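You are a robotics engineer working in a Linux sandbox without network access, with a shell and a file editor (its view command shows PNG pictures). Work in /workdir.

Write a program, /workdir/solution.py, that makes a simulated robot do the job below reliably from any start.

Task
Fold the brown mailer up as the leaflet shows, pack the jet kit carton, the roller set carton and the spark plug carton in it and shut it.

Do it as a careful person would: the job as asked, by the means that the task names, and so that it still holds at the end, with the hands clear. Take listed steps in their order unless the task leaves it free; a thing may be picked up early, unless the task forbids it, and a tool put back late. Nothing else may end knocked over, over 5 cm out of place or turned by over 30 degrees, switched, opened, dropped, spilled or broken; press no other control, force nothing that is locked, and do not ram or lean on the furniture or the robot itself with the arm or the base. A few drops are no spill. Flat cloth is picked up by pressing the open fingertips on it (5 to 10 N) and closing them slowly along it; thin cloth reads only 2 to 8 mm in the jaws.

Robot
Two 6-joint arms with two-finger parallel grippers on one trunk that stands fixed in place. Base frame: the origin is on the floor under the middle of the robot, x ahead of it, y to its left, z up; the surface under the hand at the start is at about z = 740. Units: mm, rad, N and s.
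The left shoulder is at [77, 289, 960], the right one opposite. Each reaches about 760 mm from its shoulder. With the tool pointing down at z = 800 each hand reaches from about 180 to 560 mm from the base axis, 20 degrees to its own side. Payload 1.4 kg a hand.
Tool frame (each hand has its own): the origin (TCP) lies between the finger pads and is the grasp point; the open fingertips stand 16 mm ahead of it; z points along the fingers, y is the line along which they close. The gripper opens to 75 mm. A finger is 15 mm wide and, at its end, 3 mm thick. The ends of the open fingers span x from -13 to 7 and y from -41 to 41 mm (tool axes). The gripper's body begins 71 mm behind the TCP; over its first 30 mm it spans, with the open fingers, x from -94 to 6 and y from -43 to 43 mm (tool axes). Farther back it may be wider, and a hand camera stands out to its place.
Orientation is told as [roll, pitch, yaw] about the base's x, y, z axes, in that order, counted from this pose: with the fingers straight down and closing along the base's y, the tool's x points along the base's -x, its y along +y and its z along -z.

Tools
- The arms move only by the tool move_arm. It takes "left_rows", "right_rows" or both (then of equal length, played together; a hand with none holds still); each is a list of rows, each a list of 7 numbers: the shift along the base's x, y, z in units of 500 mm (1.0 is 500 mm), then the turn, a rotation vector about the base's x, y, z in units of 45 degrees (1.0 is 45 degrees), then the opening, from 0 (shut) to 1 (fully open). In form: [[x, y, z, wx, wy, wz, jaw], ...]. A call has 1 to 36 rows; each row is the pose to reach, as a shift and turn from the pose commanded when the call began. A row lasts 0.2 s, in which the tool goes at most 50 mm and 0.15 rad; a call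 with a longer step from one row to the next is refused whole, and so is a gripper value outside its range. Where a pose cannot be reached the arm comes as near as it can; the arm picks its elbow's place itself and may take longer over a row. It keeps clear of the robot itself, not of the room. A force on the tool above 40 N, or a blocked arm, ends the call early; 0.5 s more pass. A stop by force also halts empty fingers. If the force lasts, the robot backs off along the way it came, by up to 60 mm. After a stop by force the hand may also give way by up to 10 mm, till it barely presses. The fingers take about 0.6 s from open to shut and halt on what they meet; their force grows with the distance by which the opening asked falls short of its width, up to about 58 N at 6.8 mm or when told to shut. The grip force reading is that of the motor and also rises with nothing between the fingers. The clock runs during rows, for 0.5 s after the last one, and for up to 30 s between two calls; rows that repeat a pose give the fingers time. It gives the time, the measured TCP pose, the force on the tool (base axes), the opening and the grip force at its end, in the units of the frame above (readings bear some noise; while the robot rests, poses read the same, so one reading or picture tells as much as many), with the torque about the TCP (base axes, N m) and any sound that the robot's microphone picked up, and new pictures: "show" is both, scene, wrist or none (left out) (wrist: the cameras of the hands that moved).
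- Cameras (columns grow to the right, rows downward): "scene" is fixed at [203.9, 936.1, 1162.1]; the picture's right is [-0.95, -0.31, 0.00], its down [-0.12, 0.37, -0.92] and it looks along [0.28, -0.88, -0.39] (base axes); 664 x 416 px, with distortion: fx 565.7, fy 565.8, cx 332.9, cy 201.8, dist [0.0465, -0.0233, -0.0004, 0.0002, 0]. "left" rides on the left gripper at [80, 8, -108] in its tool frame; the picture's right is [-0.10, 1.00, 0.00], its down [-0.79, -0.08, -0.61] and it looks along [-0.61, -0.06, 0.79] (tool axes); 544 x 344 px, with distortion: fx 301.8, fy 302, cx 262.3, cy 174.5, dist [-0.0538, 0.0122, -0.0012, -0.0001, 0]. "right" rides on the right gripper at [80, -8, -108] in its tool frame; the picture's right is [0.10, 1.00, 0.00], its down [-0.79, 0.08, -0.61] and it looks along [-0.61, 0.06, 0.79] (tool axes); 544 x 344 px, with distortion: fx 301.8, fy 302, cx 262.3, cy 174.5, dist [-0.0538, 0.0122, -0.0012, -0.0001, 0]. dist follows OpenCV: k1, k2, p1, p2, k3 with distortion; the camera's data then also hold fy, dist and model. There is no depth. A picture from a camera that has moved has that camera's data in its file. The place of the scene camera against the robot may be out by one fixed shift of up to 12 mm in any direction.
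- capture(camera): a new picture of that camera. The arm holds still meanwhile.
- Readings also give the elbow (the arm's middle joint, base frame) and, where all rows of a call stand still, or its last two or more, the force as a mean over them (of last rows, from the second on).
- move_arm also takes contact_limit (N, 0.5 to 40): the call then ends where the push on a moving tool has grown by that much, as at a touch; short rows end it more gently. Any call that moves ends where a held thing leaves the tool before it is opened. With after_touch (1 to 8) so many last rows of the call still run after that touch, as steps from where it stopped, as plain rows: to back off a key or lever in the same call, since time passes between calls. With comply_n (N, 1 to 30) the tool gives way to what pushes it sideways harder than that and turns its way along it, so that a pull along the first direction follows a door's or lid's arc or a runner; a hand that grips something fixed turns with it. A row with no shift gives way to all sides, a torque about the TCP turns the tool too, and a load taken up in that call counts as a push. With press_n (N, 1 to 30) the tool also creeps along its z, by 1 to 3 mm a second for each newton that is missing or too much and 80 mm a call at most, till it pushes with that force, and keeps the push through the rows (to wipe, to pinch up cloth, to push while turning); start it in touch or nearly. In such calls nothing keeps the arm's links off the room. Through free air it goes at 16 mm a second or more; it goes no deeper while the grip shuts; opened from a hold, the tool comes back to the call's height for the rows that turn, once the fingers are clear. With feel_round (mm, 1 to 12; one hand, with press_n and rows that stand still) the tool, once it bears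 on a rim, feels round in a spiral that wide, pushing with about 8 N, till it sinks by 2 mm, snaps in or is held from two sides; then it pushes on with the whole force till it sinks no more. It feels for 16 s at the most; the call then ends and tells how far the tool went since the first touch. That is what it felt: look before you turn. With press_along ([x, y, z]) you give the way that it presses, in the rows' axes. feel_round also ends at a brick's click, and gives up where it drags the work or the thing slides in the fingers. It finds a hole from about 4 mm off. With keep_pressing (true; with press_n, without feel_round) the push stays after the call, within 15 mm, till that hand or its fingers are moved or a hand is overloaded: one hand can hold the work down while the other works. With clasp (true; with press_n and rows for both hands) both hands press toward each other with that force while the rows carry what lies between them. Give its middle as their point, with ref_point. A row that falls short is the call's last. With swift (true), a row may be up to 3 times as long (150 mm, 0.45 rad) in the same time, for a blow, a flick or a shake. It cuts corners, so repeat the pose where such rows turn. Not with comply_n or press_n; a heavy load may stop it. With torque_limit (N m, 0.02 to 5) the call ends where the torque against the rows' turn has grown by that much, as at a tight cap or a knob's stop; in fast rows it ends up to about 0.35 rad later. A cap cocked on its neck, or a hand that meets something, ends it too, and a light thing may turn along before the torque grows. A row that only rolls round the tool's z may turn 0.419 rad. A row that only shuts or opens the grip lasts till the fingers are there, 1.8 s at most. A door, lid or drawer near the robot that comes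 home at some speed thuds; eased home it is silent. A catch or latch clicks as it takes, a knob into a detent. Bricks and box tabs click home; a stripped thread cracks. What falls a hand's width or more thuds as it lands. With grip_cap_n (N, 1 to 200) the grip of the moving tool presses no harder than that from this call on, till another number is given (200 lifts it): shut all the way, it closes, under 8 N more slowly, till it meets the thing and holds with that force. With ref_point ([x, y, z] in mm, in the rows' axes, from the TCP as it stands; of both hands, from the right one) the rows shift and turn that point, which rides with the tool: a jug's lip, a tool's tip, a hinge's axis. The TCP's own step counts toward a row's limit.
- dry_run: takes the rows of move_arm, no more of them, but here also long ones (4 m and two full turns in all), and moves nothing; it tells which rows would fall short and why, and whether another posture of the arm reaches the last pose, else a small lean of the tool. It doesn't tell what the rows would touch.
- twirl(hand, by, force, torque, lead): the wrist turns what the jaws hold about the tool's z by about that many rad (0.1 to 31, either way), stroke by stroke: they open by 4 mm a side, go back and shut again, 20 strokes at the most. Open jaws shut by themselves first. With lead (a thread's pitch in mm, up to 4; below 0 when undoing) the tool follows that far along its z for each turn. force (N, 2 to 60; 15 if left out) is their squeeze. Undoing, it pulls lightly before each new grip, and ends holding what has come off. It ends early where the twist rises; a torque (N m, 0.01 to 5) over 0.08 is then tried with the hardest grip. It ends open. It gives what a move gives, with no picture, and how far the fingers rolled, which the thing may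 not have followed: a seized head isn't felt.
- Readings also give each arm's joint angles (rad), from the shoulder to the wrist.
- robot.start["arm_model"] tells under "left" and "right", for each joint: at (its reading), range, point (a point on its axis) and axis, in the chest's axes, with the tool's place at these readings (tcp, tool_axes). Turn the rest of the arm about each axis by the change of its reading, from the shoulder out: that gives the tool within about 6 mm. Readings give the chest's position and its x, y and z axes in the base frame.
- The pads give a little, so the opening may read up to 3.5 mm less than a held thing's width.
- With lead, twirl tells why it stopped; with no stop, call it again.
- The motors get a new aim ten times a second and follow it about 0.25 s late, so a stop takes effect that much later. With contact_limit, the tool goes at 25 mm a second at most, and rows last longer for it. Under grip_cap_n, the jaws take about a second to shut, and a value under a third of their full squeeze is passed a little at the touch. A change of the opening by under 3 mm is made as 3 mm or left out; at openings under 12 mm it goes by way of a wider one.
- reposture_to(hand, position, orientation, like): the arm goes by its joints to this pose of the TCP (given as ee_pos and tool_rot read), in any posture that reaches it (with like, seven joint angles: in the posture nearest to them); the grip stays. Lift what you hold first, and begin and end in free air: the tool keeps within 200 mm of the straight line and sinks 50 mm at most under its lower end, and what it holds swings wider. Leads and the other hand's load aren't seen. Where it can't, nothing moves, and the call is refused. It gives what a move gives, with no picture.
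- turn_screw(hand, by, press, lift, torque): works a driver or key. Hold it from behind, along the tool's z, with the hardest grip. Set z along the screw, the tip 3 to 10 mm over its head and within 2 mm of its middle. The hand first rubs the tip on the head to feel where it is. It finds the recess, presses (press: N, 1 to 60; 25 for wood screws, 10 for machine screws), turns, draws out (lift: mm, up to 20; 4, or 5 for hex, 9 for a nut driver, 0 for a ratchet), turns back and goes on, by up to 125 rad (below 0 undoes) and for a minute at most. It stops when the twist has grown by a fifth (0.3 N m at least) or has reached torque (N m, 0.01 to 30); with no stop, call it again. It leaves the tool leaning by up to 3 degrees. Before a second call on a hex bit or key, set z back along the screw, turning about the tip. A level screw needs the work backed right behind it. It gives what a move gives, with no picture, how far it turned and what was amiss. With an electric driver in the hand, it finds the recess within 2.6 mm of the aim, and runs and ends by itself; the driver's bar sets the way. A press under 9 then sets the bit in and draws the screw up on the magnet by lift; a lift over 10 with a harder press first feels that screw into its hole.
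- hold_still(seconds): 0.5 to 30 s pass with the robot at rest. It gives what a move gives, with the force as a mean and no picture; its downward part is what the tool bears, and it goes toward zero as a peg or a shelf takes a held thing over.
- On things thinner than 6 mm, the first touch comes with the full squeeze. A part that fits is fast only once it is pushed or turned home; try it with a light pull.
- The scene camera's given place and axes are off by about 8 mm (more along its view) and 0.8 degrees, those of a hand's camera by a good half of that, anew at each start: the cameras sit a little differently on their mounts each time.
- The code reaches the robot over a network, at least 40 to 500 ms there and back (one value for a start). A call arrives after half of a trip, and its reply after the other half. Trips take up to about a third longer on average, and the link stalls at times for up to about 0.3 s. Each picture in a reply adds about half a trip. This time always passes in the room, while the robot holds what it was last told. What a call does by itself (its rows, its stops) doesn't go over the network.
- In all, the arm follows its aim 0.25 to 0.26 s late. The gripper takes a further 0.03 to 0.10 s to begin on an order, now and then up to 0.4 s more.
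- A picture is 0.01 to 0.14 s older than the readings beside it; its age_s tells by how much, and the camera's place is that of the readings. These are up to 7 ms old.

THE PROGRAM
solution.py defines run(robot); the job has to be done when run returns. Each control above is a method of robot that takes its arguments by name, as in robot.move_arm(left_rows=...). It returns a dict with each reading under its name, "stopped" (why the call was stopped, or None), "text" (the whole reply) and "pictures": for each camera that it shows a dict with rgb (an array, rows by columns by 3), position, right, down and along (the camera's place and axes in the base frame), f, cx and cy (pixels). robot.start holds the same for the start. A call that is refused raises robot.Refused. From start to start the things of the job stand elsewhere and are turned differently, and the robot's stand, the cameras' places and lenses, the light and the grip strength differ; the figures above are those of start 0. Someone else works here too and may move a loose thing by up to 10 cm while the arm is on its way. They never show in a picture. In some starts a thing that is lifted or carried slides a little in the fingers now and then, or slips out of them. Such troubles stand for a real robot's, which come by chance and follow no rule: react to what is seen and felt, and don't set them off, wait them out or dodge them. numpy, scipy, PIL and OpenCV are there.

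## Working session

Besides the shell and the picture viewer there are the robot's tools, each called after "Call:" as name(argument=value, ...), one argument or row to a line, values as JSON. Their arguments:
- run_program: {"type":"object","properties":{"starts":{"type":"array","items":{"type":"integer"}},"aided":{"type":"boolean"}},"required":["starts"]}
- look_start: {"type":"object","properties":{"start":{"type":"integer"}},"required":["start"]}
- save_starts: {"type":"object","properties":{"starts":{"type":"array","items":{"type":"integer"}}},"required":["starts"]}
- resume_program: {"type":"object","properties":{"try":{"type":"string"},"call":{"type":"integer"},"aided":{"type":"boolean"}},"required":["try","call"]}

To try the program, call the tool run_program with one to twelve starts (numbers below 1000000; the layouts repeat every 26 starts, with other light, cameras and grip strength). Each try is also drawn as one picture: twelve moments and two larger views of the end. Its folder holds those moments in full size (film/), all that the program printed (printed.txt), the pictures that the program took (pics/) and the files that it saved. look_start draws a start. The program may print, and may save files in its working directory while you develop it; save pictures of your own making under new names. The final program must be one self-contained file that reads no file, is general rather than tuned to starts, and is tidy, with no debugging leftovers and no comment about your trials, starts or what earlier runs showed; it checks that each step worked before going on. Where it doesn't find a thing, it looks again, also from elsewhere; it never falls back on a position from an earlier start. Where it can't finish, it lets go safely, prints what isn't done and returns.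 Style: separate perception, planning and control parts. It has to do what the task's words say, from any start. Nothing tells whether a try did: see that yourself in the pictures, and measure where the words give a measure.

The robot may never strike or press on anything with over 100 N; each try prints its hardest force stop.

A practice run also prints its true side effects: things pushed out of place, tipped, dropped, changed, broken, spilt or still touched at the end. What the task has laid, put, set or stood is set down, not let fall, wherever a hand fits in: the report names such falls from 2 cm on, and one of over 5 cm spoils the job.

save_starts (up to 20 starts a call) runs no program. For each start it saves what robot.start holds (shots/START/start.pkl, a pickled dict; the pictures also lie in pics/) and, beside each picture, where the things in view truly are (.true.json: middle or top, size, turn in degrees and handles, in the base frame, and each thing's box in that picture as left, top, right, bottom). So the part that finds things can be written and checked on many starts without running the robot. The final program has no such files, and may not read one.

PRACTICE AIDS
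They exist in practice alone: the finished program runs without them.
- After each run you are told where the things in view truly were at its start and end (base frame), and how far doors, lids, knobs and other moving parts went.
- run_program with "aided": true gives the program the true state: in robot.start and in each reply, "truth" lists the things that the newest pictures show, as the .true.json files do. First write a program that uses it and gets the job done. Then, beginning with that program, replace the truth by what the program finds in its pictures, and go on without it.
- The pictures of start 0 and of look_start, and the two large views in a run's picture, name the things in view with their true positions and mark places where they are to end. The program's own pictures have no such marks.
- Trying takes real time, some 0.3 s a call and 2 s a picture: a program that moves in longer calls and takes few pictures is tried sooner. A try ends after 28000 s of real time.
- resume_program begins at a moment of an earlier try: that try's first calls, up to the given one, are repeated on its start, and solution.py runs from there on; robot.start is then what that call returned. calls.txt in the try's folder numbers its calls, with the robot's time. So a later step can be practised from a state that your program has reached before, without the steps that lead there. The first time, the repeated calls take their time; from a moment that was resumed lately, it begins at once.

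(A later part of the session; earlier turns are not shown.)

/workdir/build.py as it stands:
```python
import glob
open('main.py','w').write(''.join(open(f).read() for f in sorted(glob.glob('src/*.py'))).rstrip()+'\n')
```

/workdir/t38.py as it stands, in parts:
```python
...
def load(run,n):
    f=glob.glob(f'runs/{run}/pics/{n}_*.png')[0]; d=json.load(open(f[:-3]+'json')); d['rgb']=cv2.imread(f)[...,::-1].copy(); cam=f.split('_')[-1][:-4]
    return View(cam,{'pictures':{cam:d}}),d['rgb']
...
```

```bash
cd /workdir && cat src/35_table.py
```

```text
def table_colour(views, pose):
    """The log colour of the table round the flat blank."""
    flat, normals = border_samples(cv2.convexHull(OUTLINE.astype(np.float32))[:, 0], 8.0)
    ring = place(pose, at_height(flat + 20 * normals, 0))
    samples = []
    for view in views:
        pixels, seen = view.project(ring)
        samples += list(pick(log_colour(view.rgb, 1.5), pixels)[seen & (pick(view.hidden, pixels) == 0)])
    return np.median(samples, 0) if samples else vec(4.6, 4.7, 4.7)


def relative_colour(rgb, table, blur):
    """Hue (degrees), saturation and log brightness, all counted from the table's colour."""
    colour = log_colour(rgb, blur) - table.astype(np.float32)
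    red, yellow = colour[..., 0] - colour[..., 1], colour[..., 1] - colour[..., 2]
    return np.degrees(np.arctan2(yellow, red)), np.hypot(red, yellow), colour[..., 1]


def without_glare(rgb, table):
    """A picture less the white light that makes parts of it paler than the table."""
    light, level = (rgb / 255) ** 2.2, ((np.exp(table) - 10) / 255) ** 2.2
    bleached = (rgb[..., :2].min(2) > 240) * np.clip(light[..., :2].min(2) - light[..., 2], 0, 0.25)
    light[..., :2] += 2 * bleached[..., None]  # what yellow has lost to the camera's limit
    return 255 * (light - np.maximum((light - level).min(2, keepdims=True), 0)) ** (1 / 2.2)


def bare_table(saturation, brightness):
    """Pixels of the table's colour with the sheens that join them; and those of them that are clear of edges."""
    slope = np.hypot(*np.gradient(brightness))
    plain = (saturation < 0.05) & (np.abs(brightness) < 0.45)
    sheen = (saturation < 0.07) & (brightness > 0) & (slope < 0.015)
    labels = cv2.connectedComponents(sheen.astype(np.uint8), connectivity=4)[1]
    share = np.bincount(labels.ravel(), plain.ravel()) / np.maximum(np.bincount(labels.ravel()), 1)
    bare = plain | sheen & (share[labels] > 0.25)
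    return np.dstack([bare, bare & (cv2.dilate(slope, np.ones((5, 5))) < 0.02)]).astype(np.float32)


def largest_border(mask):
    return max(cv2.findContours(mask, cv2.RETR_EXTERNAL, cv2.CHAIN_APPROX_NONE)[0], key=cv2.contourArea)


class TableMap:
    """Which parts of the table are seen to be free, what stands on it, and where its front edge runs."""

    CELL, REACH, CENTRE = 5.0, 900.0, vec(350, 0)

    def __init__(self, views, colours, footprints):
        self.grid = table_grid(self.CENTRE, self.REACH, self.CELL)
        votes, counts = 0, 0
        for view in views:
            _, saturation, brightness = relative_colour(view.rgb, colours[view.camera], 2.0)
            pixels, seen = view.project(self.grid)
            seen &= (pick(view.hidden, pixels) == 0) & (unit(view.eye - self.grid)[..., 2] > 0.35)
            votes += seen[..., None] * pick(bare_table(saturation, brightness), pixels)
            counts += seen * np.where(pick(brightness, pixels) < -0.3, 0.2, 1)
        covered = self.distances(footprints) < 20
        free = self.table_top(*[((votes[..., k] > 0.4 * counts) | covered).astype(np.uint8) for k in (0, 1)])
        rows, columns = largest_border(free)[:, 0, ::-1].T
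        self.inward, self.edge = self.front_edge(self.grid[rows, columns, :2])
        beyond = self.distances([cv2.convexHull(np.vstack(footprints)[:, :2].astype(np.float32))[:, 0]]) > 18
        blocked = ((free == 0) & (counts >= 1) & beyond & (self.depth(self.grid) > 80)).astype(np.uint8)
        blocked = cv2.morphologyEx(blocked, cv2.MORPH_OPEN, np.ones((5, 5)))
        self.ends = np.percentile(self.sideways(self.grid)[free > 0], (0.1, 99.9))
        blocked |= self.end_room(self.grid) < 0
        self.room = np.where(blocked, self.CELL - self.inset(blocked), self.inset(1 - blocked))
        self.support = self.inset(free)

    @staticmethod
    def table_top(bare, unbroken):
        """The bare cells, without the floor or walls of like colour that lie beyond an edge."""
        disc = cv2.getStructuringElement(cv2.MORPH_ELLIPSE, (9, 9))
        hull = cv2.convexHull(largest_border(cv2.morphologyEx(unbroken, cv2.MORPH_OPEN, disc)))
        within = cv2.dilate(cv2.fillPoly(np.zeros_like(bare), [hull], 1), np.ones((5, 5)))
        top = cv2.morphologyEx(cv2.morphologyEx(bare, cv2.MORPH_CLOSE, disc), cv2.MORPH_OPEN, disc) & within
        return cv2.fillPoly(np.zeros_like(top), [largest_border(top)], 1)

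    @staticmethod
    def front_edge(border):
        """The line facing the robot along which most of the free area's border runs."""
        best = (-1, None, None)
        for angle in range(-60, 61):
            inward = vec(cosd(angle), sind(angle))
            depths = np.sort(border @ inward)
            near = np.searchsorted(depths, depths + 15) - np.arange(len(depths))
            k = np.argmax(near - 0.5 * np.arange(len(depths)))
            if near[k] - 0.5 * k > best[0]:
                best = (near[k] - 0.5 * k, inward, depths[k] + 7)
        return best[1:]

    def depth(self, points):
        """How far points lie behind the front edge."""
        return points[..., :2] @ self.inward - self.edge

    def sideways(self, points):
        return points[..., :2] @ vec(-self.inward[1], self.inward[0])

    def end_room(self, points):
        """How far points are from the table's ends, where there may be walls."""
        return np.minimum(self.sideways(points) - self.ends[0], self.ends[1] - self.sideways(points))

    def blank_room(self, pose):
        """How far the flat blank keeps from what stands on the table."""
        return self.read(self.room, place(pose, BLANK_RIM)).min()

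    def cells(self, points):
        return (np.asarray(points)[..., 1::-1] - self.CENTRE[::-1] + self.REACH) / self.CELL

    def read(self, layer, points):
        return pick(layer, self.cells(points))

    def distances(self, polygons):
        """A layer with the distance to the nearest of the polygons."""
        outside = np.ones(self.grid.shape[:2], np.uint8)
        for polygon in polygons:
            cv2.fillPoly(outside, [np.round(self.cells(polygon)).astype(np.int32)], 0)
        return self.inset(outside)

    def inset(self, mask):
        return np.minimum(cv2.distanceTransform(mask, cv2.DIST_L2, 5), len(mask)) * self.CELL


Blob = namedtuple("Blob", "view centre vividness extents whole")
COMPASS = np.array([(cosd(angle), sind(angle)) for angle in range(0, 360, 10)])


def carton_blobs(view, hidden, table, name):
    """Patches of a carton's colour: their extents all round, and which of those nothing cuts off."""
    kind = CARTONS[name]
    hue, saturation, brightness = relative_colour(without_glare(view.rgb, table), table, 1.0)
    strength = saturation * (hue > kind.hues[0]) * (hue < kind.hues[1])
    strength *= (brightness > -1.3) & (hidden == 0)
    mask = cv2.morphologyEx((strength > kind.saturation).astype(np.uint8), cv2.MORPH_OPEN, np.ones((3, 3)))
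    strength *= cv2.dilate(mask, np.ones((5, 5)))
    count, labels = cv2.connectedComponents(cv2.dilate(mask, np.ones((9, 9))))
    cut = cv2.dilate(np.pad(hidden[1:-1, 1:-1], 1, constant_values=1), np.ones((7, 7)))
    blobs = []
    for label in np.nonzero(np.bincount(labels[mask > 0], minlength=count) > 40)[0]:
        patch = strength * (labels == label)
        pale, vivid = np.percentile(patch[patch > kind.saturation], (30, 70))
        pixels = np.argwhere(patch > max(kind.saturation, min(0.65 * pale, 0.45 * vivid)))[:, ::-1]
        hull = cv2.convexHull(pixels.astype(np.int32))[:, 0]
        shadow = view.on_plane(hull, TABLE + 12)[:, :2].astype(np.float32)
        if vivid > 1.6 * kind.saturation and 400 < cv2.contourArea(shadow) < 12000:
            reach = hull @ COMPASS.T
            farthest = hull[reach.argmax(0)]
            blobs.append(Blob(view, (shadow.min(0) + shadow.max(0)) / 2, vivid, reach.max(0),
                              cut[farthest[:, 1], farthest[:, 0]] == 0))
    return blobs


def fit_carton(name, blobs, floor):
    """The carton that best fits patches of its colour, and the mean miss in mm."""
    def misses(pose, size):
        corners = Carton(name, pose, size, floor).corners()
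        rows = []
        for blob in blobs:
            excess = (blob.view.project(corners)[0] @ COMPASS.T).max(0) - blob.extents
            scale = np.linalg.norm(blob.view.eye - corners.mean(0)) / blob.view.focal[0]
            rows.append(scale * np.where(blob.whole, excess, np.minimum(excess, 0)))
        return np.concatenate(rows)

    a, b, c = CARTONS[name].size
    fits = []
    for size, doubt in (((a, b, c), 1.0), ((a, c, b), 1.5), ((b, c, a), 2.0)):
        yaw = min(range(0, 180, 15), key=lambda turn: np.std(misses(np.r_[blobs[0].centre, turn], size)))
        fit = least_squares(misses, np.r_[blobs[0].centre, yaw], args=(size,), loss="soft_l1", ftol=1e-3)
        miss = np.abs(fit.fun).sum() / sum(blob.whole.sum() for blob in blobs)
        fits.append((Carton(name, fit.x, size, floor), miss * doubt))
    return min(fits, key=lambda fit: fit[1])


def find_carton(views, colours, name, floor=0.0):
    """The carton as the views show it; None if they do not show it well enough."""
    blobs = [blob for view in views for blob in carton_blobs(view, view.hidden, colours[view.camera], name)]
    blobs.sort(key=lambda blob: np.linalg.norm(blob.view.eye[:2] - blob.centre) - 15 * blob.whole.sum())
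    best, best_score = None, 0.0
    while blobs and blobs[0].whole.sum() >= 16:
        near = [np.linalg.norm(blob.centre - blobs[0].centre) < 45 for blob in blobs]
        group = [blob for blob, member in zip(blobs, near) if member]
        blobs = [blob for blob, member in zip(blobs, near) if not member]
        carton, miss = fit_carton(name, [b for b in group if b.view.camera == group[0].view.camera][:2], floor)
        score = min(len(group), 3) * (5.5 - miss) * group[0].vividness ** 2
        if score > best_score:
            best, best_score = carton, score
    return best


def find_packed(views, colours, name, pose):
    """The carton as it is seen through the mouth of the box; None if it is not in there."""
    blobs = []
    for view in views:
        mouth = view.project(place(pose, at_height(mirrored([(-59, 94), (59, 94)]), 74)))[0]
        hidden = view.hidden | cv2.fillConvexPoly(np.ones_like(view.hidden), mouth.astype(np.int32), 0)
        blobs += sorted(carton_blobs(view, hidden, colours[view.camera], name), key=lambda blob: blob.vividness)[-1:]
    return fit_carton(name, blobs, CARD)[0] if any(blob.whole.any() for blob in blobs) else None
```

```bash
cd /workdir && cat src/70_look.py src/90_job.py
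```

```text
class Stance:
    """Ways in the mailer's frame, written for a working right hand and mirrored for a working left one."""

    def __init__(self, motion, pose, worker):
        self.motion, self.pose = motion, np.array(pose)
        self.worker, self.holder = worker, OTHER[worker]
        self.mirror = np.diag([1.0, -SIGN[worker], 1.0])
        for hand in motion.hands.values():
            hand.use(FINGERTIP)

    def work_with(self, sideways):
        """Puts the working point beside the middle of the fingertips."""
        self.motion.hands[self.worker].use(self.mirror @ (FINGERTIP + vec(0, sideways, 0)))

    def to_base(self, way):
        turn = rot_z(self.pose[2]) @ self.mirror
        return Way(place(self.pose, self.mirror @ way.at), turn @ way.axes @ self.mirror, way.gap, turn @ way.push)

    def from_base(self, way):
        back = self.mirror @ rot_z(-self.pose[2])
        return Way(self.mirror @ unplace(self.pose, way.at), back @ way.axes @ self.mirror, way.gap, back @ way.push)

    def tip(self, name):
        return self.from_base(self.motion.where(name)).at

    def move(self, work=(), hold=(), step=35.0, **options):
        self.motion.move({self.worker: [self.to_base(way) for way in work],
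                          self.holder: [self.to_base(way) for way in hold]}, step, **options)

    def reach(self, work=None, hold=None, **options):
        ways = {self.worker: work, self.holder: hold}
        self.motion.reach({name: self.to_base(way) for name, way in ways.items() if way}, **options)

    def sweep(self, path, **options):
        self.motion.sweep({self.worker: [self.to_base(way) for way in path]}, **options)

    def follow_holder(self):
        """Allows for the way that the gripping hand has taken the mailer off its place."""
        self.pose[:2] -= self.motion.lag(self.holder)[:2]


# ======================================================================================================
# Skills
# ======================================================================================================

class Scout:
    """Takes the pictures and keeps what they show."""

    def __init__(self, motion):
        self.motion, self.arms, self.world = motion, motion.arms, motion.world
        self.scene_camera = nominal_camera(motion.reading["pictures"]["scene"])
        self.colours, self.fingertips = {}, {}
        self.rounds, self.round_poses = [], []

    def capture(self, camera):
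        return View(camera, self.motion.capture(camera)).register(self.arms, self.scene_camera)

    def park(self, hands=HANDS):
        self.motion.swing({name: parked(self.arms[name]) for name in hands})

    def views_from(self, eye, target, hands=HANDS):
        """Pictures by the hands from eye toward target (mailer's frame, mirrored for the right hand)."""
        ends = np.array([eye, target], float)
        joints = {name: parked(arm) if name in hands else self.motion.joints(name) for name, arm in self.arms.items()}
        for name in hands:
            eye, target = place(self.world.mailer.pose, ends * [1, SIGN[name], 1])
            other = OTHER[name]
            joints[name] = aim_camera(self.arms[name], self.world, eye, target, (self.arms[other], joints[other]))
        self.motion.swing({name: joints[name] for name in hands})
        return [self.capture(name) for name in hands]

    def survey(self):
        """Finds the flat blank, the cartons and the table."""
        views = [self.capture(camera) for camera in CAMERAS]
        self.park()
        views += [self.capture(camera) for camera in CAMERAS]
        for reach in (450, 650, None):
            pose, area = search_blank(views, (400, 0), 400, np.arange(-180, 180, 4), 8.0)
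            if area > 30000:
                break
            if reach is None:
                raise Trouble("the mailer is nowhere to be seen")
            views += [self.view_of(name, vec(reach, 150 * SIGN[name], TABLE)) for name in HANDS]
            self.park()
        self.world.mailer = Mailer(pose)
        views = self.calibrate(7)
        for eye, target in (((40, 130, 330), (300, 100, 0)), ((-30, 230, 330), (120, 380, 0)),
                            ((-110, 230, 330), (-80, 380, 0))):
            views += self.views_from(eye, target)
        for name in HANDS:
            self.colours[name] = table_colour([view for view in views if view.camera == name], self.world.mailer.pose)
        found = {name: find_carton(views, self.colours, name) for name in CARTONS}
        self.world.cartons = {name: carton for name, carton in found.items() if carton}
        self.map_table(views)
        self.world.cartons = {name: found[name] or self.search_carton(name) for name in CARTONS}
        self.map_table(views)

    def map_table(self, views):
        footprints = [carton.footprint() for carton in self.world.cartons.values()]
        self.world.table = TableMap(views, self.colours, footprints + [footprint(self.world.mailer.pose)])

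    def calibrate(self, count):
        """Looks at the flat blank from all sides and calibrates arms and cameras on its outline."""
        pose, views = self.world.mailer.pose, []
        self.park()
        scene = self.capture("scene")
        for name, arm in self.arms.items():
            for q in calibration_tour(arm, self.arms[OTHER[name]], pose, count):
                with suppress(Trouble):
                    self.motion.swing({name: q})
                views.append(self.capture(name))
        guesses = [search_blank([view], pose, 70, pose[2] + np.arange(-15, 16, 3), 6.0)[0] for view in views]
        for reaches in ((18, 12, 8, 5, 3, 2), (6, 3, 2)):
            sightings = [sight_blank(view, guess, reaches) for view, guess in zip(views, guesses)]
            rounds = self.rounds + [[sighting for sighting in sightings if sighting]]
            poses = calibrate(self.arms, rounds, self.round_poses + [pose], self.fingertips)
            pose, guesses = poses[-1], [poses[-1]] * len(views)
            for name, arm in self.arms.items():
                own = [view.register(self.arms, None) for view in views if view.camera == name]
                self.fingertips[name] = max(sight_fingertips(arm, own), self.fingertips.get(name, []), key=len)
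        if min(sum(s.view.camera == name for s in rounds[-1]) for name in HANDS) < 3:
            raise Trouble("the cameras do not see the blank well enough")
        self.rounds, self.round_poses, self.world.mailer.pose = rounds, poses, pose
        self.motion.accept_pose()
        guess = search_blank([scene], pose, 90, pose[2] + np.arange(-6, 7, 3), 6.0)[0]
        sighting = sight_blank(scene, guess, (10, 6, 4, 3, 2))
        if sighting:
            self.scene_camera = place(pose, sighting.eye), rot_z(pose[2]) @ sighting.axes
            self.colours["scene"] = table_colour([scene.register(self.arms, self.scene_camera)], pose)
        return views

    def view_of(self, name, target):
        arm, other = self.arms[name], self.arms[OTHER[name]]
        reach = (target - arm.points[0]) * [1, 1, 0]
        eye = target - np.clip(np.linalg.norm(reach) - 300, -60, 130) * unit(reach) + 330 * UP
        self.motion.swing({name: aim_camera(arm, self.world, eye, target, (other, parked(other))),
                           other.name: parked(other)})
        return self.capture(name)

    def search_carton(self, name):
        """Looks where a carton was last seen, where the scene camera sees its colour, and all over the table."""
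        table = self.world.table
        hints = [self.world.cartons[name].pose[:2]] if name in self.world.cartons else []
        if "scene" in self.colours:
            view = self.capture("scene")
            hints += [blob.centre for blob in carton_blobs(view, view.hidden, self.colours["scene"], name)]
        spots = [vec(x, side * y) for side in (1, -1) for x, y in ((450, 280), (320, 400), (100, 520), (600, 200))]
        spots.sort(key=lambda spot: np.linalg.norm(spot - hints[0]) if hints else 0)
        targets = [target for target in at_height(hints + spots, TABLE)
                   if table.depth(target) > -40 and table.read(table.room, target) > 0]
        for target in targets:
            hand = "left" if unplace(self.world.mailer.pose, target)[1] > 0 else "right"
            carton = find_carton([self.view_of(hand, target)], self.colours, name)
            if carton:
                return carton
        raise Trouble(f"the {name} carton is nowhere to be seen")

    def look(self, moved=(), hands=HANDS):
        """Measures the mailer afresh, if need be from elsewhere.  Moved names the folds that may have changed."""
        for detour, needed in (((0, 0, 0), 0.75), ((0, 0, 0), 0.72), ((40, 70, 30), 0.67), ((-30, -40, 40), 0.62)):
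            before = self.world.mailer
            eye, target = (((-170, 190, 370), (10, 30, 90)) if before.angle["back wall"] > 50 else
                           ((-130, 170, 340), (20, 30, 0)))
            views = self.views_from(vec(*eye) + detour, target, hands)
            scene = [self.capture("scene")] if "scene" in self.colours else []
            if self.measure(views + scene, moved) > needed and np.abs(self.world.mailer.pose - before.pose).max() < 50:
                return views
        raise Trouble("the mailer cannot be made out")

    def measure(self, views, moved):
        """Fits the mailer to the views, and tells how well they bear the fit out."""
        mailer, agreement = fit_mailer(views, self.world.mailer, moved)
        if agreement > 0.4:
            self.world.mailer = mailer
        return agreement


# ======================================================================================================
# The job
# ======================================================================================================

class Job:
    """Runs the skills in their order, looks at what each one did, and repeats it where it fell short."""

    SET_PER_DEGREE = 0.6  # the share of a bend that a crease keeps

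    def __init__(self, robot):
        self.world = World()
        self.motion = Motion(robot, self.world)
        self.scout = Scout(self.motion)
        self.walls, self.packer, self.lid = (skill(self.motion, self.scout)
                                             for skill in (WallFolder, Packer, LidCloser))
        self.rolls_left = dict.fromkeys(HANDS, 4)

    @property
    def angle(self):
        return self.world.mailer.angle

    def steps(self):
        return [("find the mailer and the cartons", self.scout.survey),
                ("bring the blank within reach", self.position_blank),
                ("fold up the front wall", self.fold_front_wall),
                *[(f"fold in the {side} back ear", partial(self.fold_back_ear, side)) for side in HANDS],
                *[(f"fold in the {side} front ear", partial(self.fold_front_ear, side)) for side in HANDS],
                ("fold up the back wall", self.walls.raise_back_wall),
                *[(f"roll the {side} side wall", partial(self.fold_side_wall, side)) for side in HANDS[::-1]],
                *[(f"pack the {name} carton", partial(self.pack, name)) for name in CARTONS],
                ("fold the tuck", self.fold_tuck),
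                *[(f"fold the {side} wing", partial(self.fold_wing, side)) for side in HANDS],
                ("crease the lid", self.fold_lid),
                ("shut the lid", self.shut_lid)]

    def position_blank(self):
        scout, world, table = self.scout, self.world, self.world.table
        target = working_pose(table, world.cartons.values())
        area = swept_area(world.mailer.pose, target)
        room = table.distances(area)
        for name in CARTONS:
            if table.read(room, world.cartons[name].footprint()).min() < 12:
                self.packer.set_aside(name, area)
        for _ in range(6):
            before = world.mailer.pose
            if (np.abs(target - before) < vec(7, 25, 4)).all() and table.blank_room(before) > BLANK_ROOM:
                break
            self.walls.slide_blank(target)
            scout.look()
            if (np.abs(before - world.mailer.pose) < vec(3, 6, 1)).all():
                break
        scout.calibrate(8)

    def crease(self, panel, bend, tops, rests, moved=()):
        """Bends a panel over, farther each time, until it comes to rest in the wanted range."""
        top, most = tops
        for _ in range(3):
            before = self.angle[panel]
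            if before >= rests[0]:
                return
            bend(top)
            self.angle[panel] = np.mean(rests)
            self.scout.look((panel, *moved))
            if self.angle[panel] > rests[0] - 25:
                top = min(most, top + (np.mean(rests) - self.angle[panel]) / self.SET_PER_DEGREE)
        if self.angle[panel] < rests[0] - 12:
            raise Trouble(f"the {panel} does not stay folded")

    def fold_front_wall(self):
        if self.angle["front wall"] < 25:
            self.walls.start_front_wall()
            self.angle.update({"front wall": 50.0, "back wall": 13.0})
            self.world.mailer.tilt = 13.0
            self.scout.look(("tilt", "back wall", "front wall"))
        if self.angle["front wall"] < 25:
            raise Trouble("no finger gets under the front wall")
        self.crease("front wall", self.walls.crease_front_wall, (148, 160), (80, 92),
                    ("left front ear", "right front ear"))

    def fold_back_ear(self, side):
        self.crease(f"{side} back ear", partial(self.walls.crease_back_ear, side), (160, 172), (80, 98))

    def fold_front_ear(self, side):
        self.crease(f"{side} front ear", partial(self.walls.crease_front_ear, side), (150, 165), (78, 96),
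                    ("front wall",))

    def fold_side_wall(self, side):
        walls, panels = self.walls, [f"{side} {part}" for part in ("outer wall", "wall top", "inner wall")]
        if side == "left":
            walls.grip_side_wall("right")
        elif self.motion.opening("left") > 10:
            walls.raise_back_wall()
        if self.angle[panels[0]] < 14:
            walls.start_side_wall(side)
            self.angle[panels[0]] = 23.0
            self.scout.look(panels[:1], hands=(side,))
        if self.angle[panels[0]] < 14:
            raise Trouble(f"no finger gets under the {side} side wall")
        while self.rolls_left[side]:
            self.rolls_left[side] -= 1
            if walls.roll_side_wall(side, creased=self.angle[panels[1]] + self.angle[panels[2]] > 40):
                break
            self.angle.update(zip(panels, (52.0, 48.0, 65.0)))
            self.scout.look(panels, hands=(side,))
        else:
            raise Stuck(f"the {side} side wall does not lock")
        self.angle.update(zip(panels, (90.0, 82.0, 98.0)))
        walls.let_go(OTHER[side])
        self.scout.look(("back wall",))

    def pack(self, name):
        if not any(map(self.packer.in_box, self.world.cartons.values())):
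            self.lid.centre_box()
        if not self.packer.in_box(self.world.cartons[name]):
            self.packer.pack(name)
        for _ in range(2):
            carton = self.check_packed(name)
            if np.linalg.norm(self.packer.way_home(carton)) < 14:
                return
            self.packer.settle(carton)
        self.check_packed(name)

    def check_packed(self, name):
        carton = find_packed(self.scout.look(), self.scout.colours, name, self.world.mailer.pose)
        self.world.cartons[name] = carton = carton or self.scout.search_carton(name)
        if not self.packer.in_box(carton):
            raise Trouble(f"the {name} carton is not in the mailer")
        return carton

    def fold_tuck(self):
        self.lid.centre_box()
        self.crease("tuck", self.lid.crease_tuck, (116, 130), (48, 70), ("lid",))

    def fold_wing(self, side):
        self.lid.centre_box()
        self.crease(f"{side} wing", partial(self.lid.crease_wing, side), (163, 174), (88, 102), ("lid",))

    def fold_lid(self):
        self.lid.centre_box()
        self.crease("lid", self.lid.crease_lid, (38, 55), (9, 23), ("tuck",))

    def shut_lid(self):
        self.lid.shut()
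        self.angle.update(lid=90.0, tuck=90.0)
        self.scout.look(("lid", "tuck"))
        if self.angle["lid"] + self.angle["back wall"] < 177.5:
            raise Trouble("the lid does not stay shut")

    def attempt(self, name, step, tries=6):
        """Runs a step.  After a mishap the hands let go, the mailer is looked for anew and the step starts over."""
        for count in range(1, tries + 1):
            try:
                if count > 1 and self.world.table:
                    self.scout.look(MailerFit.NAMES)
                return step()
            except Trouble as trouble:
                self.motion.withdraw()
                if count == tries or isinstance(trouble, Stuck):
                    raise
                print(f"Trying again to {name}: {trouble}.")


def run(robot):
    job = Job(robot)
    steps = job.steps()
    for done, (name, step) in enumerate(steps):
        try:
            job.attempt(name, step)
        except Trouble as trouble:
            print(f"Stopped: {trouble}.  Not done: {'; '.join(name for name, _ in steps[done:])}.")
            return
    with suppress(Trouble):
        job.scout.park()
    print("The mailer is folded, packed and shut.")
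```

```bash
cd /workdir && cat t38.py && sed -n 1,90p src/30_view.py && cat t21.py && cat mockall.sh && ls runs | tail -30
```

```text
"""yellow carton in the pictures of a plain run"""
from tools import *
import json
def load(run,n):
    f=glob.glob(f'runs/{run}/pics/{n}_*.png')[0]; d=json.load(open(f[:-3]+'json')); d['rgb']=cv2.imread(f)[...,::-1].copy(); cam=f.split('_')[-1][:-4]
    return View(cam,{'pictures':{cam:d}}),d['rgb']
if __name__=='__main__':
    run='073_start367'
    early=[load(run,f.split('/')[-1].split('_')[0])[0] for f in sorted(glob.glob(f'runs/{run}/pics/*_right.png'))[2:10]]
    col=table_colour(early,vec(340,-64,-4)); print(np.exp(col)-10); ims=[]
    for n,pts in ((473,[(270,60),(255,90),(252,130),(270,168)]),(485,[(290,10),(270,50),(258,30)]),(490,[(255,65),(280,135)])):
        v,raw=load(run,n); g=without_glare(v.rgb,col); h,s,b=relative_colour(g,col,1.0)
        for x,y in pts: print(n,raw[y,x],v.rgb[y,x],g[y,x].round(),'hue %.0f sat %.2f'%(h[y,x],s[y,x]))
        B=carton_blobs(v,v.hidden,col,'spark plug'); c=find_carton([v],{'right':col},'spark plug'); print([(b.centre,round(b.vividness,2),b.whole.sum()) for b in B],c and (c.pose,c.size))
        im=v.rgb.copy(); im[(s>.27)&(h>63)&(h<100)]=(255,0,0); ims.append(im[:200,170:370])
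    montage(ims,3)
# ======================================================================================================
# Perception
# ======================================================================================================

def nominal_camera(picture):
    axes = np.array([picture["right"], picture["down"], picture["along"]]).T
    return np.array(picture["position"], float), rot(rotvec(axes))


def balanced(rgb, grey_part):
    """A picture without its colour cast, as judged from a part that is mostly grey."""
    colours = np.log(rgb[grey_part].reshape(-1, 3) + 3.0)
    cast = np.median(colours - colours.mean(1, keepdims=True), 0)
    return np.clip(rgb * np.exp(-np.clip(cast, -0.15, 0.15)), 0, 255).round().astype(np.uint8)


def log_colour(rgb, blur):
    return np.log(cv2.GaussianBlur(rgb.astype(np.float32), (0, 0), blur) + 10)


class View:
    """A picture and the place of its camera."""

    def __init__(self, camera, reading):
        picture = reading["pictures"][camera]
        self.camera, self.reading = camera, {**reading, "pictures": None}
        self.rgb = balanced(picture["rgb"], np.s_[-40::4, 130:450:4] if camera in HANDS else np.s_[::8, ::8])
        self.eye, self.axes = nominal_camera(picture)
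        self.size = np.array(self.rgb.shape[1::-1])
        self.focal = vec(picture["f"], picture.get("fy", picture["f"]))
        self.centre = vec(picture["cx"], picture["cy"])
        self.distortion = np.array(picture.get("dist", np.zeros(5)), float)
        self.hidden = np.zeros(self.rgb.shape[:2], np.uint8)

    def project(self, points, eye=None, axes=None):
        """Pixels of base-frame points, and whether they lie in the picture."""
        if eye is None:
            eye, axes = self.eye, self.axes
        local = (points - eye) @ axes
        depth = np.maximum(local[..., 2], 5.0)
        x, y = local[..., 0] / depth, local[..., 1] / depth
        k1, k2, p1, p2, _ = self.distortion
        r = np.minimum(x * x + y * y, 2.5)
        scale = 1 + k1 * r + k2 * r * r + 2 * np.clip(p1 * y + p2 * x, -0.01, 0.01)
        pixels = np.stack([x * scale + p2 * r, y * scale + p1 * r], -1) * self.focal + self.centre
        return pixels, (depth > 20) & (pixels > 3).all(-1) & (pixels < self.size - 4).all(-1)

    def on_plane(self, pixels, z):
        """Where the rays through pixels meet the level z."""
        matrix = np.array([[self.focal[0], 0, self.centre[0]], [0, self.focal[1], self.centre[1]], [0, 0, 1]])
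        flat = cv2.undistortPoints(np.array(pixels, float).reshape(-1, 1, 2), matrix, self.distortion)[:, 0]
        rays = at_height(flat, 1) @ self.axes.T
        return self.eye + rays * ((z - self.eye[2]) / np.minimum(rays[:, 2:], -1e-3))

    def register(self, arms, scene_camera):
        """Takes the camera's calibrated place, and marks the pixels that the robot covers."""
        arm = arms.get(self.camera)
        self.eye, self.axes = arm.camera(arm.joints(self.reading)) if arm else scene_camera
        pixels = np.mgrid[2:self.size[0]:4, 2:self.size[1]:4].T
        trunk = np.any([(np.abs(self.on_plane(pixels, z)[:, :2]) < TRUNK[:2] + 8).all(1) & (self.eye[2] > z)
                        for z in TRUNK_LEVEL + vec(-30, 0, 36)], 0)
        self.hidden = cv2.resize(trunk.reshape(pixels.shape[:2]).astype(np.uint8), self.size.tolist())
        for arm in arms.values():
            position, tool, joints, _ = arm.chain(arm.joints(self.reading))
            pieces = [piece @ tool.T + position for piece in hand_shape(self.reading[arm.name + "_opening"])]
            if arm.name != self.camera:
                pieces += [piece @ tool.T + position for piece in WRIST_SHAPE]
                pieces += [centre + cuboid(*[(-36, 36)] * 3) for link in np.linspace(joints[1:4], joints[2:5], 7)
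                           for centre in link]
            for piece in pieces:
                if (unit(piece - self.eye) @ self.axes[:, 2]).min() > 0.15:
                    hull = cv2.convexHull(self.project(piece)[0].astype(np.int32))
                    cv2.fillConvexPoly(self.hidden, hull, 1)
                    cv2.polylines(self.hidden, [hull], True, 1, 11)
        return self


def pick(image, pixels):
    """Interpolated values of an image at an array of pixels."""
    flat = pixels.reshape(-1, 2).astype(np.float32)
    padded = np.resize(flat, (len(flat) // 256 + 1, 256, 2)) if len(flat) else np.zeros((1, 1, 2), np.float32)
    values = cv2.remap(image, padded, None, cv2.INTER_LINEAR, borderMode=cv2.BORDER_REPLICATE)
    return values.reshape((-1,) + image.shape[2:])[:len(flat)].reshape(pixels.shape[:-1] + image.shape[2:])


def table_grid(centre, reach, cell, z=TABLE):
    steps = np.arange(-reach, reach, cell)
    x, y = np.meshgrid(centre[0] + steps, centre[1] + steps, indexing="ij")
    return np.dstack([x, y, np.full_like(x, z)])

from tools import *
for r in [x for p in sys.argv[1:] for x in runs(p)]:
    L,V=calviews(r); C=L['colours']; o=[]; n=0
    if 'left' not in C: continue
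    def err(c,t): return None if c is None else (round(np.linalg.norm(c.pose[:2]-t['centre'][:2])),round(wrap(c.pose[2]-t['yaw'],180)),c.size==CARTONS[c.name].size)
    S=[v for v in V if v.d['tag'].startswith('find') and v.camera in HANDS and 9<v.d['call']<=53]
    for k in CARTONS:
        t=S[-1].d['truth'].get(k+' carton'); e=t and err(find_carton(S,C,k),t)
        if not e or e[0]>12 or not e[2]: o.append(('survey',k[:3],e))
        for v in V:
            t=v.d['truth'].get(k+' carton')
            if v.camera in HANDS and t and t['call']==v.d['call'] and v.d['tag'].startswith(('pack','bring')) and np.linalg.norm(v.eye-t['centre'])<215 and np.abs(v.project(vec(*t['centre']))[0]-[262,80]).max()<60:
                e=err(find_carton([v],C,k),t); n+=1
                if not e or e[0]>8 or abs(e[1])>4 or not e[2]: o.append((v.d['call'],k[:3],e))
    print(r[9:],n,o or '',end='; ')
set -f; python3 build.py; for n in "$@"; do echo $n; done | xargs -P2 -I{} sh -c 'python3 mock.py {} > tmp/mock{}.txt 2>&1'; for n in "$@"; do echo "== $n $(grep '^cal' tmp/m$n/detail.txt | tail -1 | cut -d']' -f1| cut -c5-) g$(grep -c '^grip' tmp/m$n/detail.txt)" $(cat tmp/mock$n.txt | grep -v "^t \|${SKIP:-xxx}" | cut -c1-200); done | cut -c1-500
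070_start336
070_start340
071_start234
071_start235
071_start238
071_start240
071_start241
071_start242
071_start243
071_start246
071_start247
071_start249
071_start302
071_start305
072_start235
072_start238
072_start242
072_start326
073_start365
073_start367
073_start370
073_start371
073_start372
073_start375
073_start376
073_start379
073_start381
073_start382
073_start383
073_start384
```

```bash
cd /workdir && python3 build.py && python3 t38.py && cat tools.py && cat runs/073_start367/printed.txt | head -20; grep -n "CARTONS = " -A6 src/*.py
```

```text
[103.9 109.3 100.9]
473 [90 69 14] [85 69 15] [85. 69. 15.] hue 78 sat 1.11
473 [237 223 147] [225 222 156] [194. 191. 101.] hue 82 sat 0.52
473 [239 230 167] [227 229 177] [179. 181. 101.] hue 87 sat 0.47
473 [241 238 202] [228 237 214] [131. 148. 101.] hue 100 sat 0.30
[(array([ 250.8, -440.8], dtype=float32), np.float64(0.57), np.int64(36))] (array([ 248.5, -437.8,  116. ]), (84, 24, 21))
485 [235 226 186] [220 222 203] [135. 139. 101.] hue 81 sat 0.18
485 [217 208 189] [203 204 207] [107. 109. 115.] hue -97 sat 0.14
485 [243 238 204] [227 233 223] [111. 124. 101.] hue 114 sat 0.14
[] None
490 [244 241 189] [238 242 193] [177. 183. 101.] hue 87 sat 0.55
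490 [245 238 128] [239 239 131] [226. 226. 101.] hue 86 sat 0.68
[(array([ 249.4, -422.5], dtype=float32), np.float64(0.65), np.int64(36))] (array([ 250.5, -423.3,  115.9]), (84, 24, 21))
import sys,pickle,glob; sys.path.insert(0,'/workdir')
from main import *
import main as M
np.set_printoptions(precision=1,suppress=True,linewidth=200)
def log(run): return pickle.load(open(f'/workdir/runs/{run}/log.pkl','rb'))
def views(run):
    out=[]
    with open(f'/workdir/runs/{run}/views.pkl','rb') as f:
        while True:
            try: d=pickle.load(f)
            except EOFError: return out
            d['pic']['rgb']=cv2.imdecode(d['pic']['rgb'],1)
            if 'r' not in d: d['r']={**{h+'_joint angles':np.insert(d['joints'] if h==d['cam'] else d['q'][h],2,0) for h in HANDS},'left_opening':75,'right_opening':75}
            v=View(d['cam'],dict(d['r'],pictures={d['cam']:d['pic']})); v.d=d; out.append(v)
def runs(p): return [r.split('/')[-1] for r in sorted(glob.glob(f'/workdir/runs/{p}*'))]
def montage(ims,n,f='/workdir/tmp/a.png'):
    h=max(i.shape[0] for i in ims); w=max(i.shape[1] for i in ims); ims=[cv2.copyMakeBorder(i,0,h-i.shape[0],0,w-i.shape[1],0) for i in ims]
    ims+=[0*ims[0]]*(-len(ims)%n); cv2.imwrite(f,np.vstack([np.hstack(ims[i:i+n]) for i in range(0,len(ims),n)])[...,::-1])
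def calviews(run):
    L=log(run); return L,[v.register(L['arms'],L['scene']) for v in views(run)]
Arm.sag=0.0; Arm.drift=np.zeros(3); Arm.drift_limit=0.0
def recal(run):
    """scout of an old run with the present arm model"""
    s=pickle.loads(pickle.load(open(f'/workdir/runs/{run}/states.pkl','rb'))[1]['job']).scout; old=copy.deepcopy(s.arms); s.old=(old,s.round_poses[-1])
    for a in s.arms.values():
        if not hasattr(a,'nominal'): a.mount=a.nominal_mount; a.offset=np.zeros(6); a.nominal=copy.copy(a)
    s.round_poses,s.miss=calibrate(s.arms,s.rounds,s.round_poses,s.fingertips); return s
Trying again to pack the roller set carton: stopped in row 6 (right hand): the held thing left the tool; the commanded pose is now the measured one.
Trying again to pack the roller set carton: the roller set carton has moved.
Trying again to pack the spark plug carton: the hand missed the spark plug carton.
Trying again to pack the spark plug carton: the spark plug carton has moved.
Trying again to pack the spark plug carton: the spark plug carton has moved.
Trying again to pack the spark plug carton: the spark plug carton has moved.
Trying again to pack the spark plug carton: the spark plug carton has moved.
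Stopped: the spark plug carton has moved.  Not done: pack the spark plug carton; fold the tuck; fold the left wing; fold the right wing; crease the lid; shut the lid.
src/25_things.py:85:CARTONS = {"jet kit": CartonKind((70, 46, 17), (105, 175), 0.17, 1),
src/25_things.py-86-           "roller set": CartonKind((62, 44, 19), (-160, -90), 0.22, -1),
src/25_things.py-87-           "spark plug": CartonKind((84, 24, 21), (63, 100), 0.27, 0)}
src/25_things.py-88-
src/25_things.py-89-
src/25_things.py-90-class Carton(namedtuple("Carton", "name pose size floor")):
src/25_things.py-91-    """A carton whose first side runs along the pose's yaw, on a floor that high above the table."""
```

View /workdir/tmp/a.png

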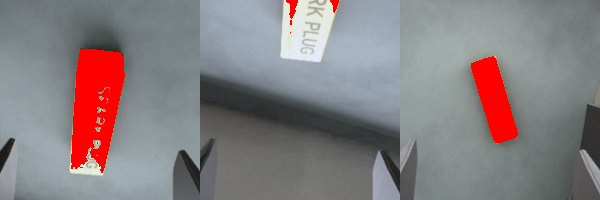

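```bash
cd /workdir && ls runs/073_start367/pics/*.png | sed 's/.*\///' | tail -45 | tr '\n' ' '; echo; tail -75 runs/073_start367/calls.txt | cut -c1-150; cat t35.py
```

```text
395_left.png 406_left.png 407_right.png 408_scene.png 412_right.png 421_left.png 422_right.png 423_scene.png 427_right.png 432_left.png 433_right.png 434_scene.png 438_right.png 449_left.png 450_right.png 451_scene.png 455_right.png 467_left.png 468_right.png 469_scene.png 473_right.png 478_left.png 479_right.png 480_scene.png 485_right.png 488_scene.png 490_right.png 494_left.png 495_right.png 496_scene.png 501_right.png 504_scene.png 506_right.png 510_left.png 511_right.png 512_scene.png 517_right.png 520_scene.png 522_right.png 526_left.png 527_right.png 528_scene.png 532_right.png 534_scene.png 536_right.png 
426 824.3 s move_arm
427 826.3 s move_arm
428 831.8 s move_arm
429 831.8 s capture
430 831.9 s capture
431 832.0 s capture
432 847.1 s move_arm
433 850.5 s move_arm
434 851.6 s move_arm
435 851.7 s capture
436 852.7 s move_arm
437 853.9 s move_arm
438 855.1 s move_arm
439 858.5 s move_arm
440 858.6 s capture
441 858.7 s capture
442 858.8 s capture
443 874.6 s move_arm
444 878.0 s move_arm
445 878.8 s move_arm
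446 879.5 s move_arm
447 879.6 s capture
448 880.4 s move_arm
449 881.2 s move_arm
450 881.3 s capture
451 887.9 s move_arm
452 888.0 s capture
453 889.2 s move_arm
454 890.4 s move_arm
455 895.1 s move_arm
456 895.2 s capture
457 895.3 s capture
458 895.4 s capture
459 912.4 s move_arm
460 915.8 s move_arm
461 916.6 s move_arm
462 917.4 s move_arm
463 917.4 s capture
464 918.3 s move_arm
465 919.0 s move_arm
466 919.1 s capture
467 925.6 s move_arm
468 925.7 s capture
469 927.0 s move_arm
470 928.1 s move_arm
471 932.8 s move_arm
472 932.9 s capture
473 933.0 s capture
474 933.1 s capture
475 948.5 s move_arm
476 951.9 s move_arm
477 952.8 s move_arm
478 953.5 s move_arm
479 953.6 s capture
480 954.4 s move_arm
481 955.2 s move_arm
482 955.2 s capture
483 961.8 s move_arm
484 961.9 s capture
485 963.1 s move_arm
486 964.3 s move_arm
487 969.0 s move_arm
488 969.0 s capture
489 969.1 s capture
490 969.2 s capture
491 985.5 s move_arm
492 988.8 s move_arm
493 989.8 s move_arm
494 989.9 s capture
495 990.9 s move_arm
496 991.0 s capture
497 997.5 s move_arm
498 997.6 s capture
499 998.8 s move_arm
500 1000.0 s move_arm
import sys,cv2,glob,numpy as np
from tools import montage
run=sys.argv[1]; ims=[]
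for n in sys.argv[3:]:
    f=glob.glob(f'runs/{run}/pics/{n}_*.png')[0]; im=cv2.imread(f)[...,::-1].copy(); im=cv2.resize(im,(544,344)); cv2.putText(im,f.split('/')[-1],(3,14),0,.5,(255,255,0)); ims.append(im)
montage(ims,int(sys.argv[2]))
```

```bash
cd /workdir && python3 t35.py 073_start367 3 473 485 501 517 532 490 480 488 534 && for n in 473 485 501 517 532; do python3 -c "
import json;d=json.load(open('runs/073_start367/pics/${n}_right.json'));print($n,[round(x) for x in d['position']],[round(x,2) for x in d['along']],[round(x,2) for x in d['right']])"; done; grep -n "def easiest_grips" -B40 -A22 src/50_plan.py
```

```text
473 [179, -316, 898] [0.41, -0.7, -0.59] [0.85, 0.52, -0.04]
485 [184, -314, 864] [0.45, -0.88, -0.12] [0.88, 0.47, -0.12]
501 [178, -306, 866] [0.46, -0.88, -0.12] [0.88, 0.47, -0.1]
517 [182, -312, 864] [0.46, -0.88, -0.12] [0.88, 0.47, -0.11]
532 [179, -315, 864] [0.45, -0.88, -0.15] [0.87, 0.47, -0.14]
174-    for (name, arm), spot in product(arms.items(), at_height(mirrored(half), 1)):
175-        track = np.array([place(pose, spot) for pose in np.linspace(start, end, 3)])
176-        postures, misses = zip(*[arm.posture(point, easy_axes(arm, point), FINGERTIP) for point in track])
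177-        trunk, _, _, room = np.min([world.clearances(arm, q, track) for q in postures], 0)
178-        if max(misses) < 1 and trunk > 15 and room > 15 and world.table.depth(track).min() > 20:
179-            options[name].append((spot, postures))
180-    pairs = [(left, right) for (left, left_qs), (right, right_qs) in product(*options.values())
181-             if min(map(arm_clearance, [arms["left"]] * 3, left_qs, [arms["right"]] * 3, right_qs)) > 20]
182-    if not pairs:
183-        return None
184-    return dict(zip(arms, min(pairs, key=lambda pair: abs(np.linalg.norm(pair[0] - pair[1]) - 300)
185-                              + 0.2 * np.linalg.norm(pair[0] + pair[1]))))
186-
187-
188-def grip_axes(yaw, pitch):
189-    """Tool axes that close across the direction yaw, with the wrist leaning back from it."""
190-    return rot_z(yaw) @ hand_axes(0, -pitch)
191-
192-
193-def strain(arm, world, at, axes):
194-    """How hard it is for the fingertips to come down on a point: about 1 where it is easy."""
195-    q, miss = arm.posture(at, axes, FINGERTIP)
196-    miss += 0.3 * arm.inverse(at + 45 * UP, axes, FINGERTIP, q)[1]
197-    tight = np.maximum(vec(15, 0, 10, 25) - world.clearances(arm, q, world.obstacles()), 0)
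198-    return miss + abs(q[5]) / 4 + tight @ vec(0.25, 0, 0.1, 0.3) + 4 * max(0, tight[3] - 20)
199-
200-
201-class Grip(namedtuple("Grip", "hand turn pitch offset")):
202-    """A grip across a carton's width: turned from the carton's yaw, pitched, and that far off its middle."""
203-
204-    def on(self, carton):
205-        """The fingertips' place and the tool's axes."""
206-        return (place(carton.pose, vec(self.offset, 0, carton.floor + 6)),
207-                grip_axes(carton.pose[2] + self.turn, self.pitch))
208-
209-    def cost(self, arms, world, carton):
210-        return (strain(arms[self.hand], world, *self.on(carton)) + 2.5 * (self.offset != 0)
211-                + 3 * world.missed_grips.count((carton.name, self)))
212-
213-
214:def easiest_grips(arms, world, carton, pitches, off_centre=False):
215-    """Each hand's best grip with its cost, the better one first.
216-
217-    The pitches come in the order of liking, and each hand prefers its own side of the mailer."""
218-    side = unplace(world.mailer.pose, place(carton.pose, UP))[1]
219-    offsets = vec(0, 1, -1) * (carton.size[0] / 2 - 16) if off_centre else [0]
220-
221-    def rated(*choices):
222-        grip = Grip(*choices)
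223-        liking = max(0, -SIGN[grip.hand] * side) / 40 + pitches.index(grip.pitch) / 2
224-        return grip.cost(arms, world, carton) + liking, grip
225-
226-    return sorted(min(rated(hand, *rest) for rest in product((0, 180), pitches, offsets)) for hand in HANDS)
227-
228-
229-def easiest_pull(arms, world, carton):
230-    """Hand, tool axes and shift to draw a carton by its top to where it is easier to grip; None if there are none."""
231-    table, top = world.table, place(carton.pose, carton.size[2] * UP)
232-    others = [other.corners() for other in world.cartons.values() if other is not carton]
233-    in_the_way = np.vstack([world.obstacles(), *others])[:, :2]
234-    best, least = None, 80.0
235-    for direction in at_height(COMPASS[::3], 0):
236-        shift = 80 * direction
```

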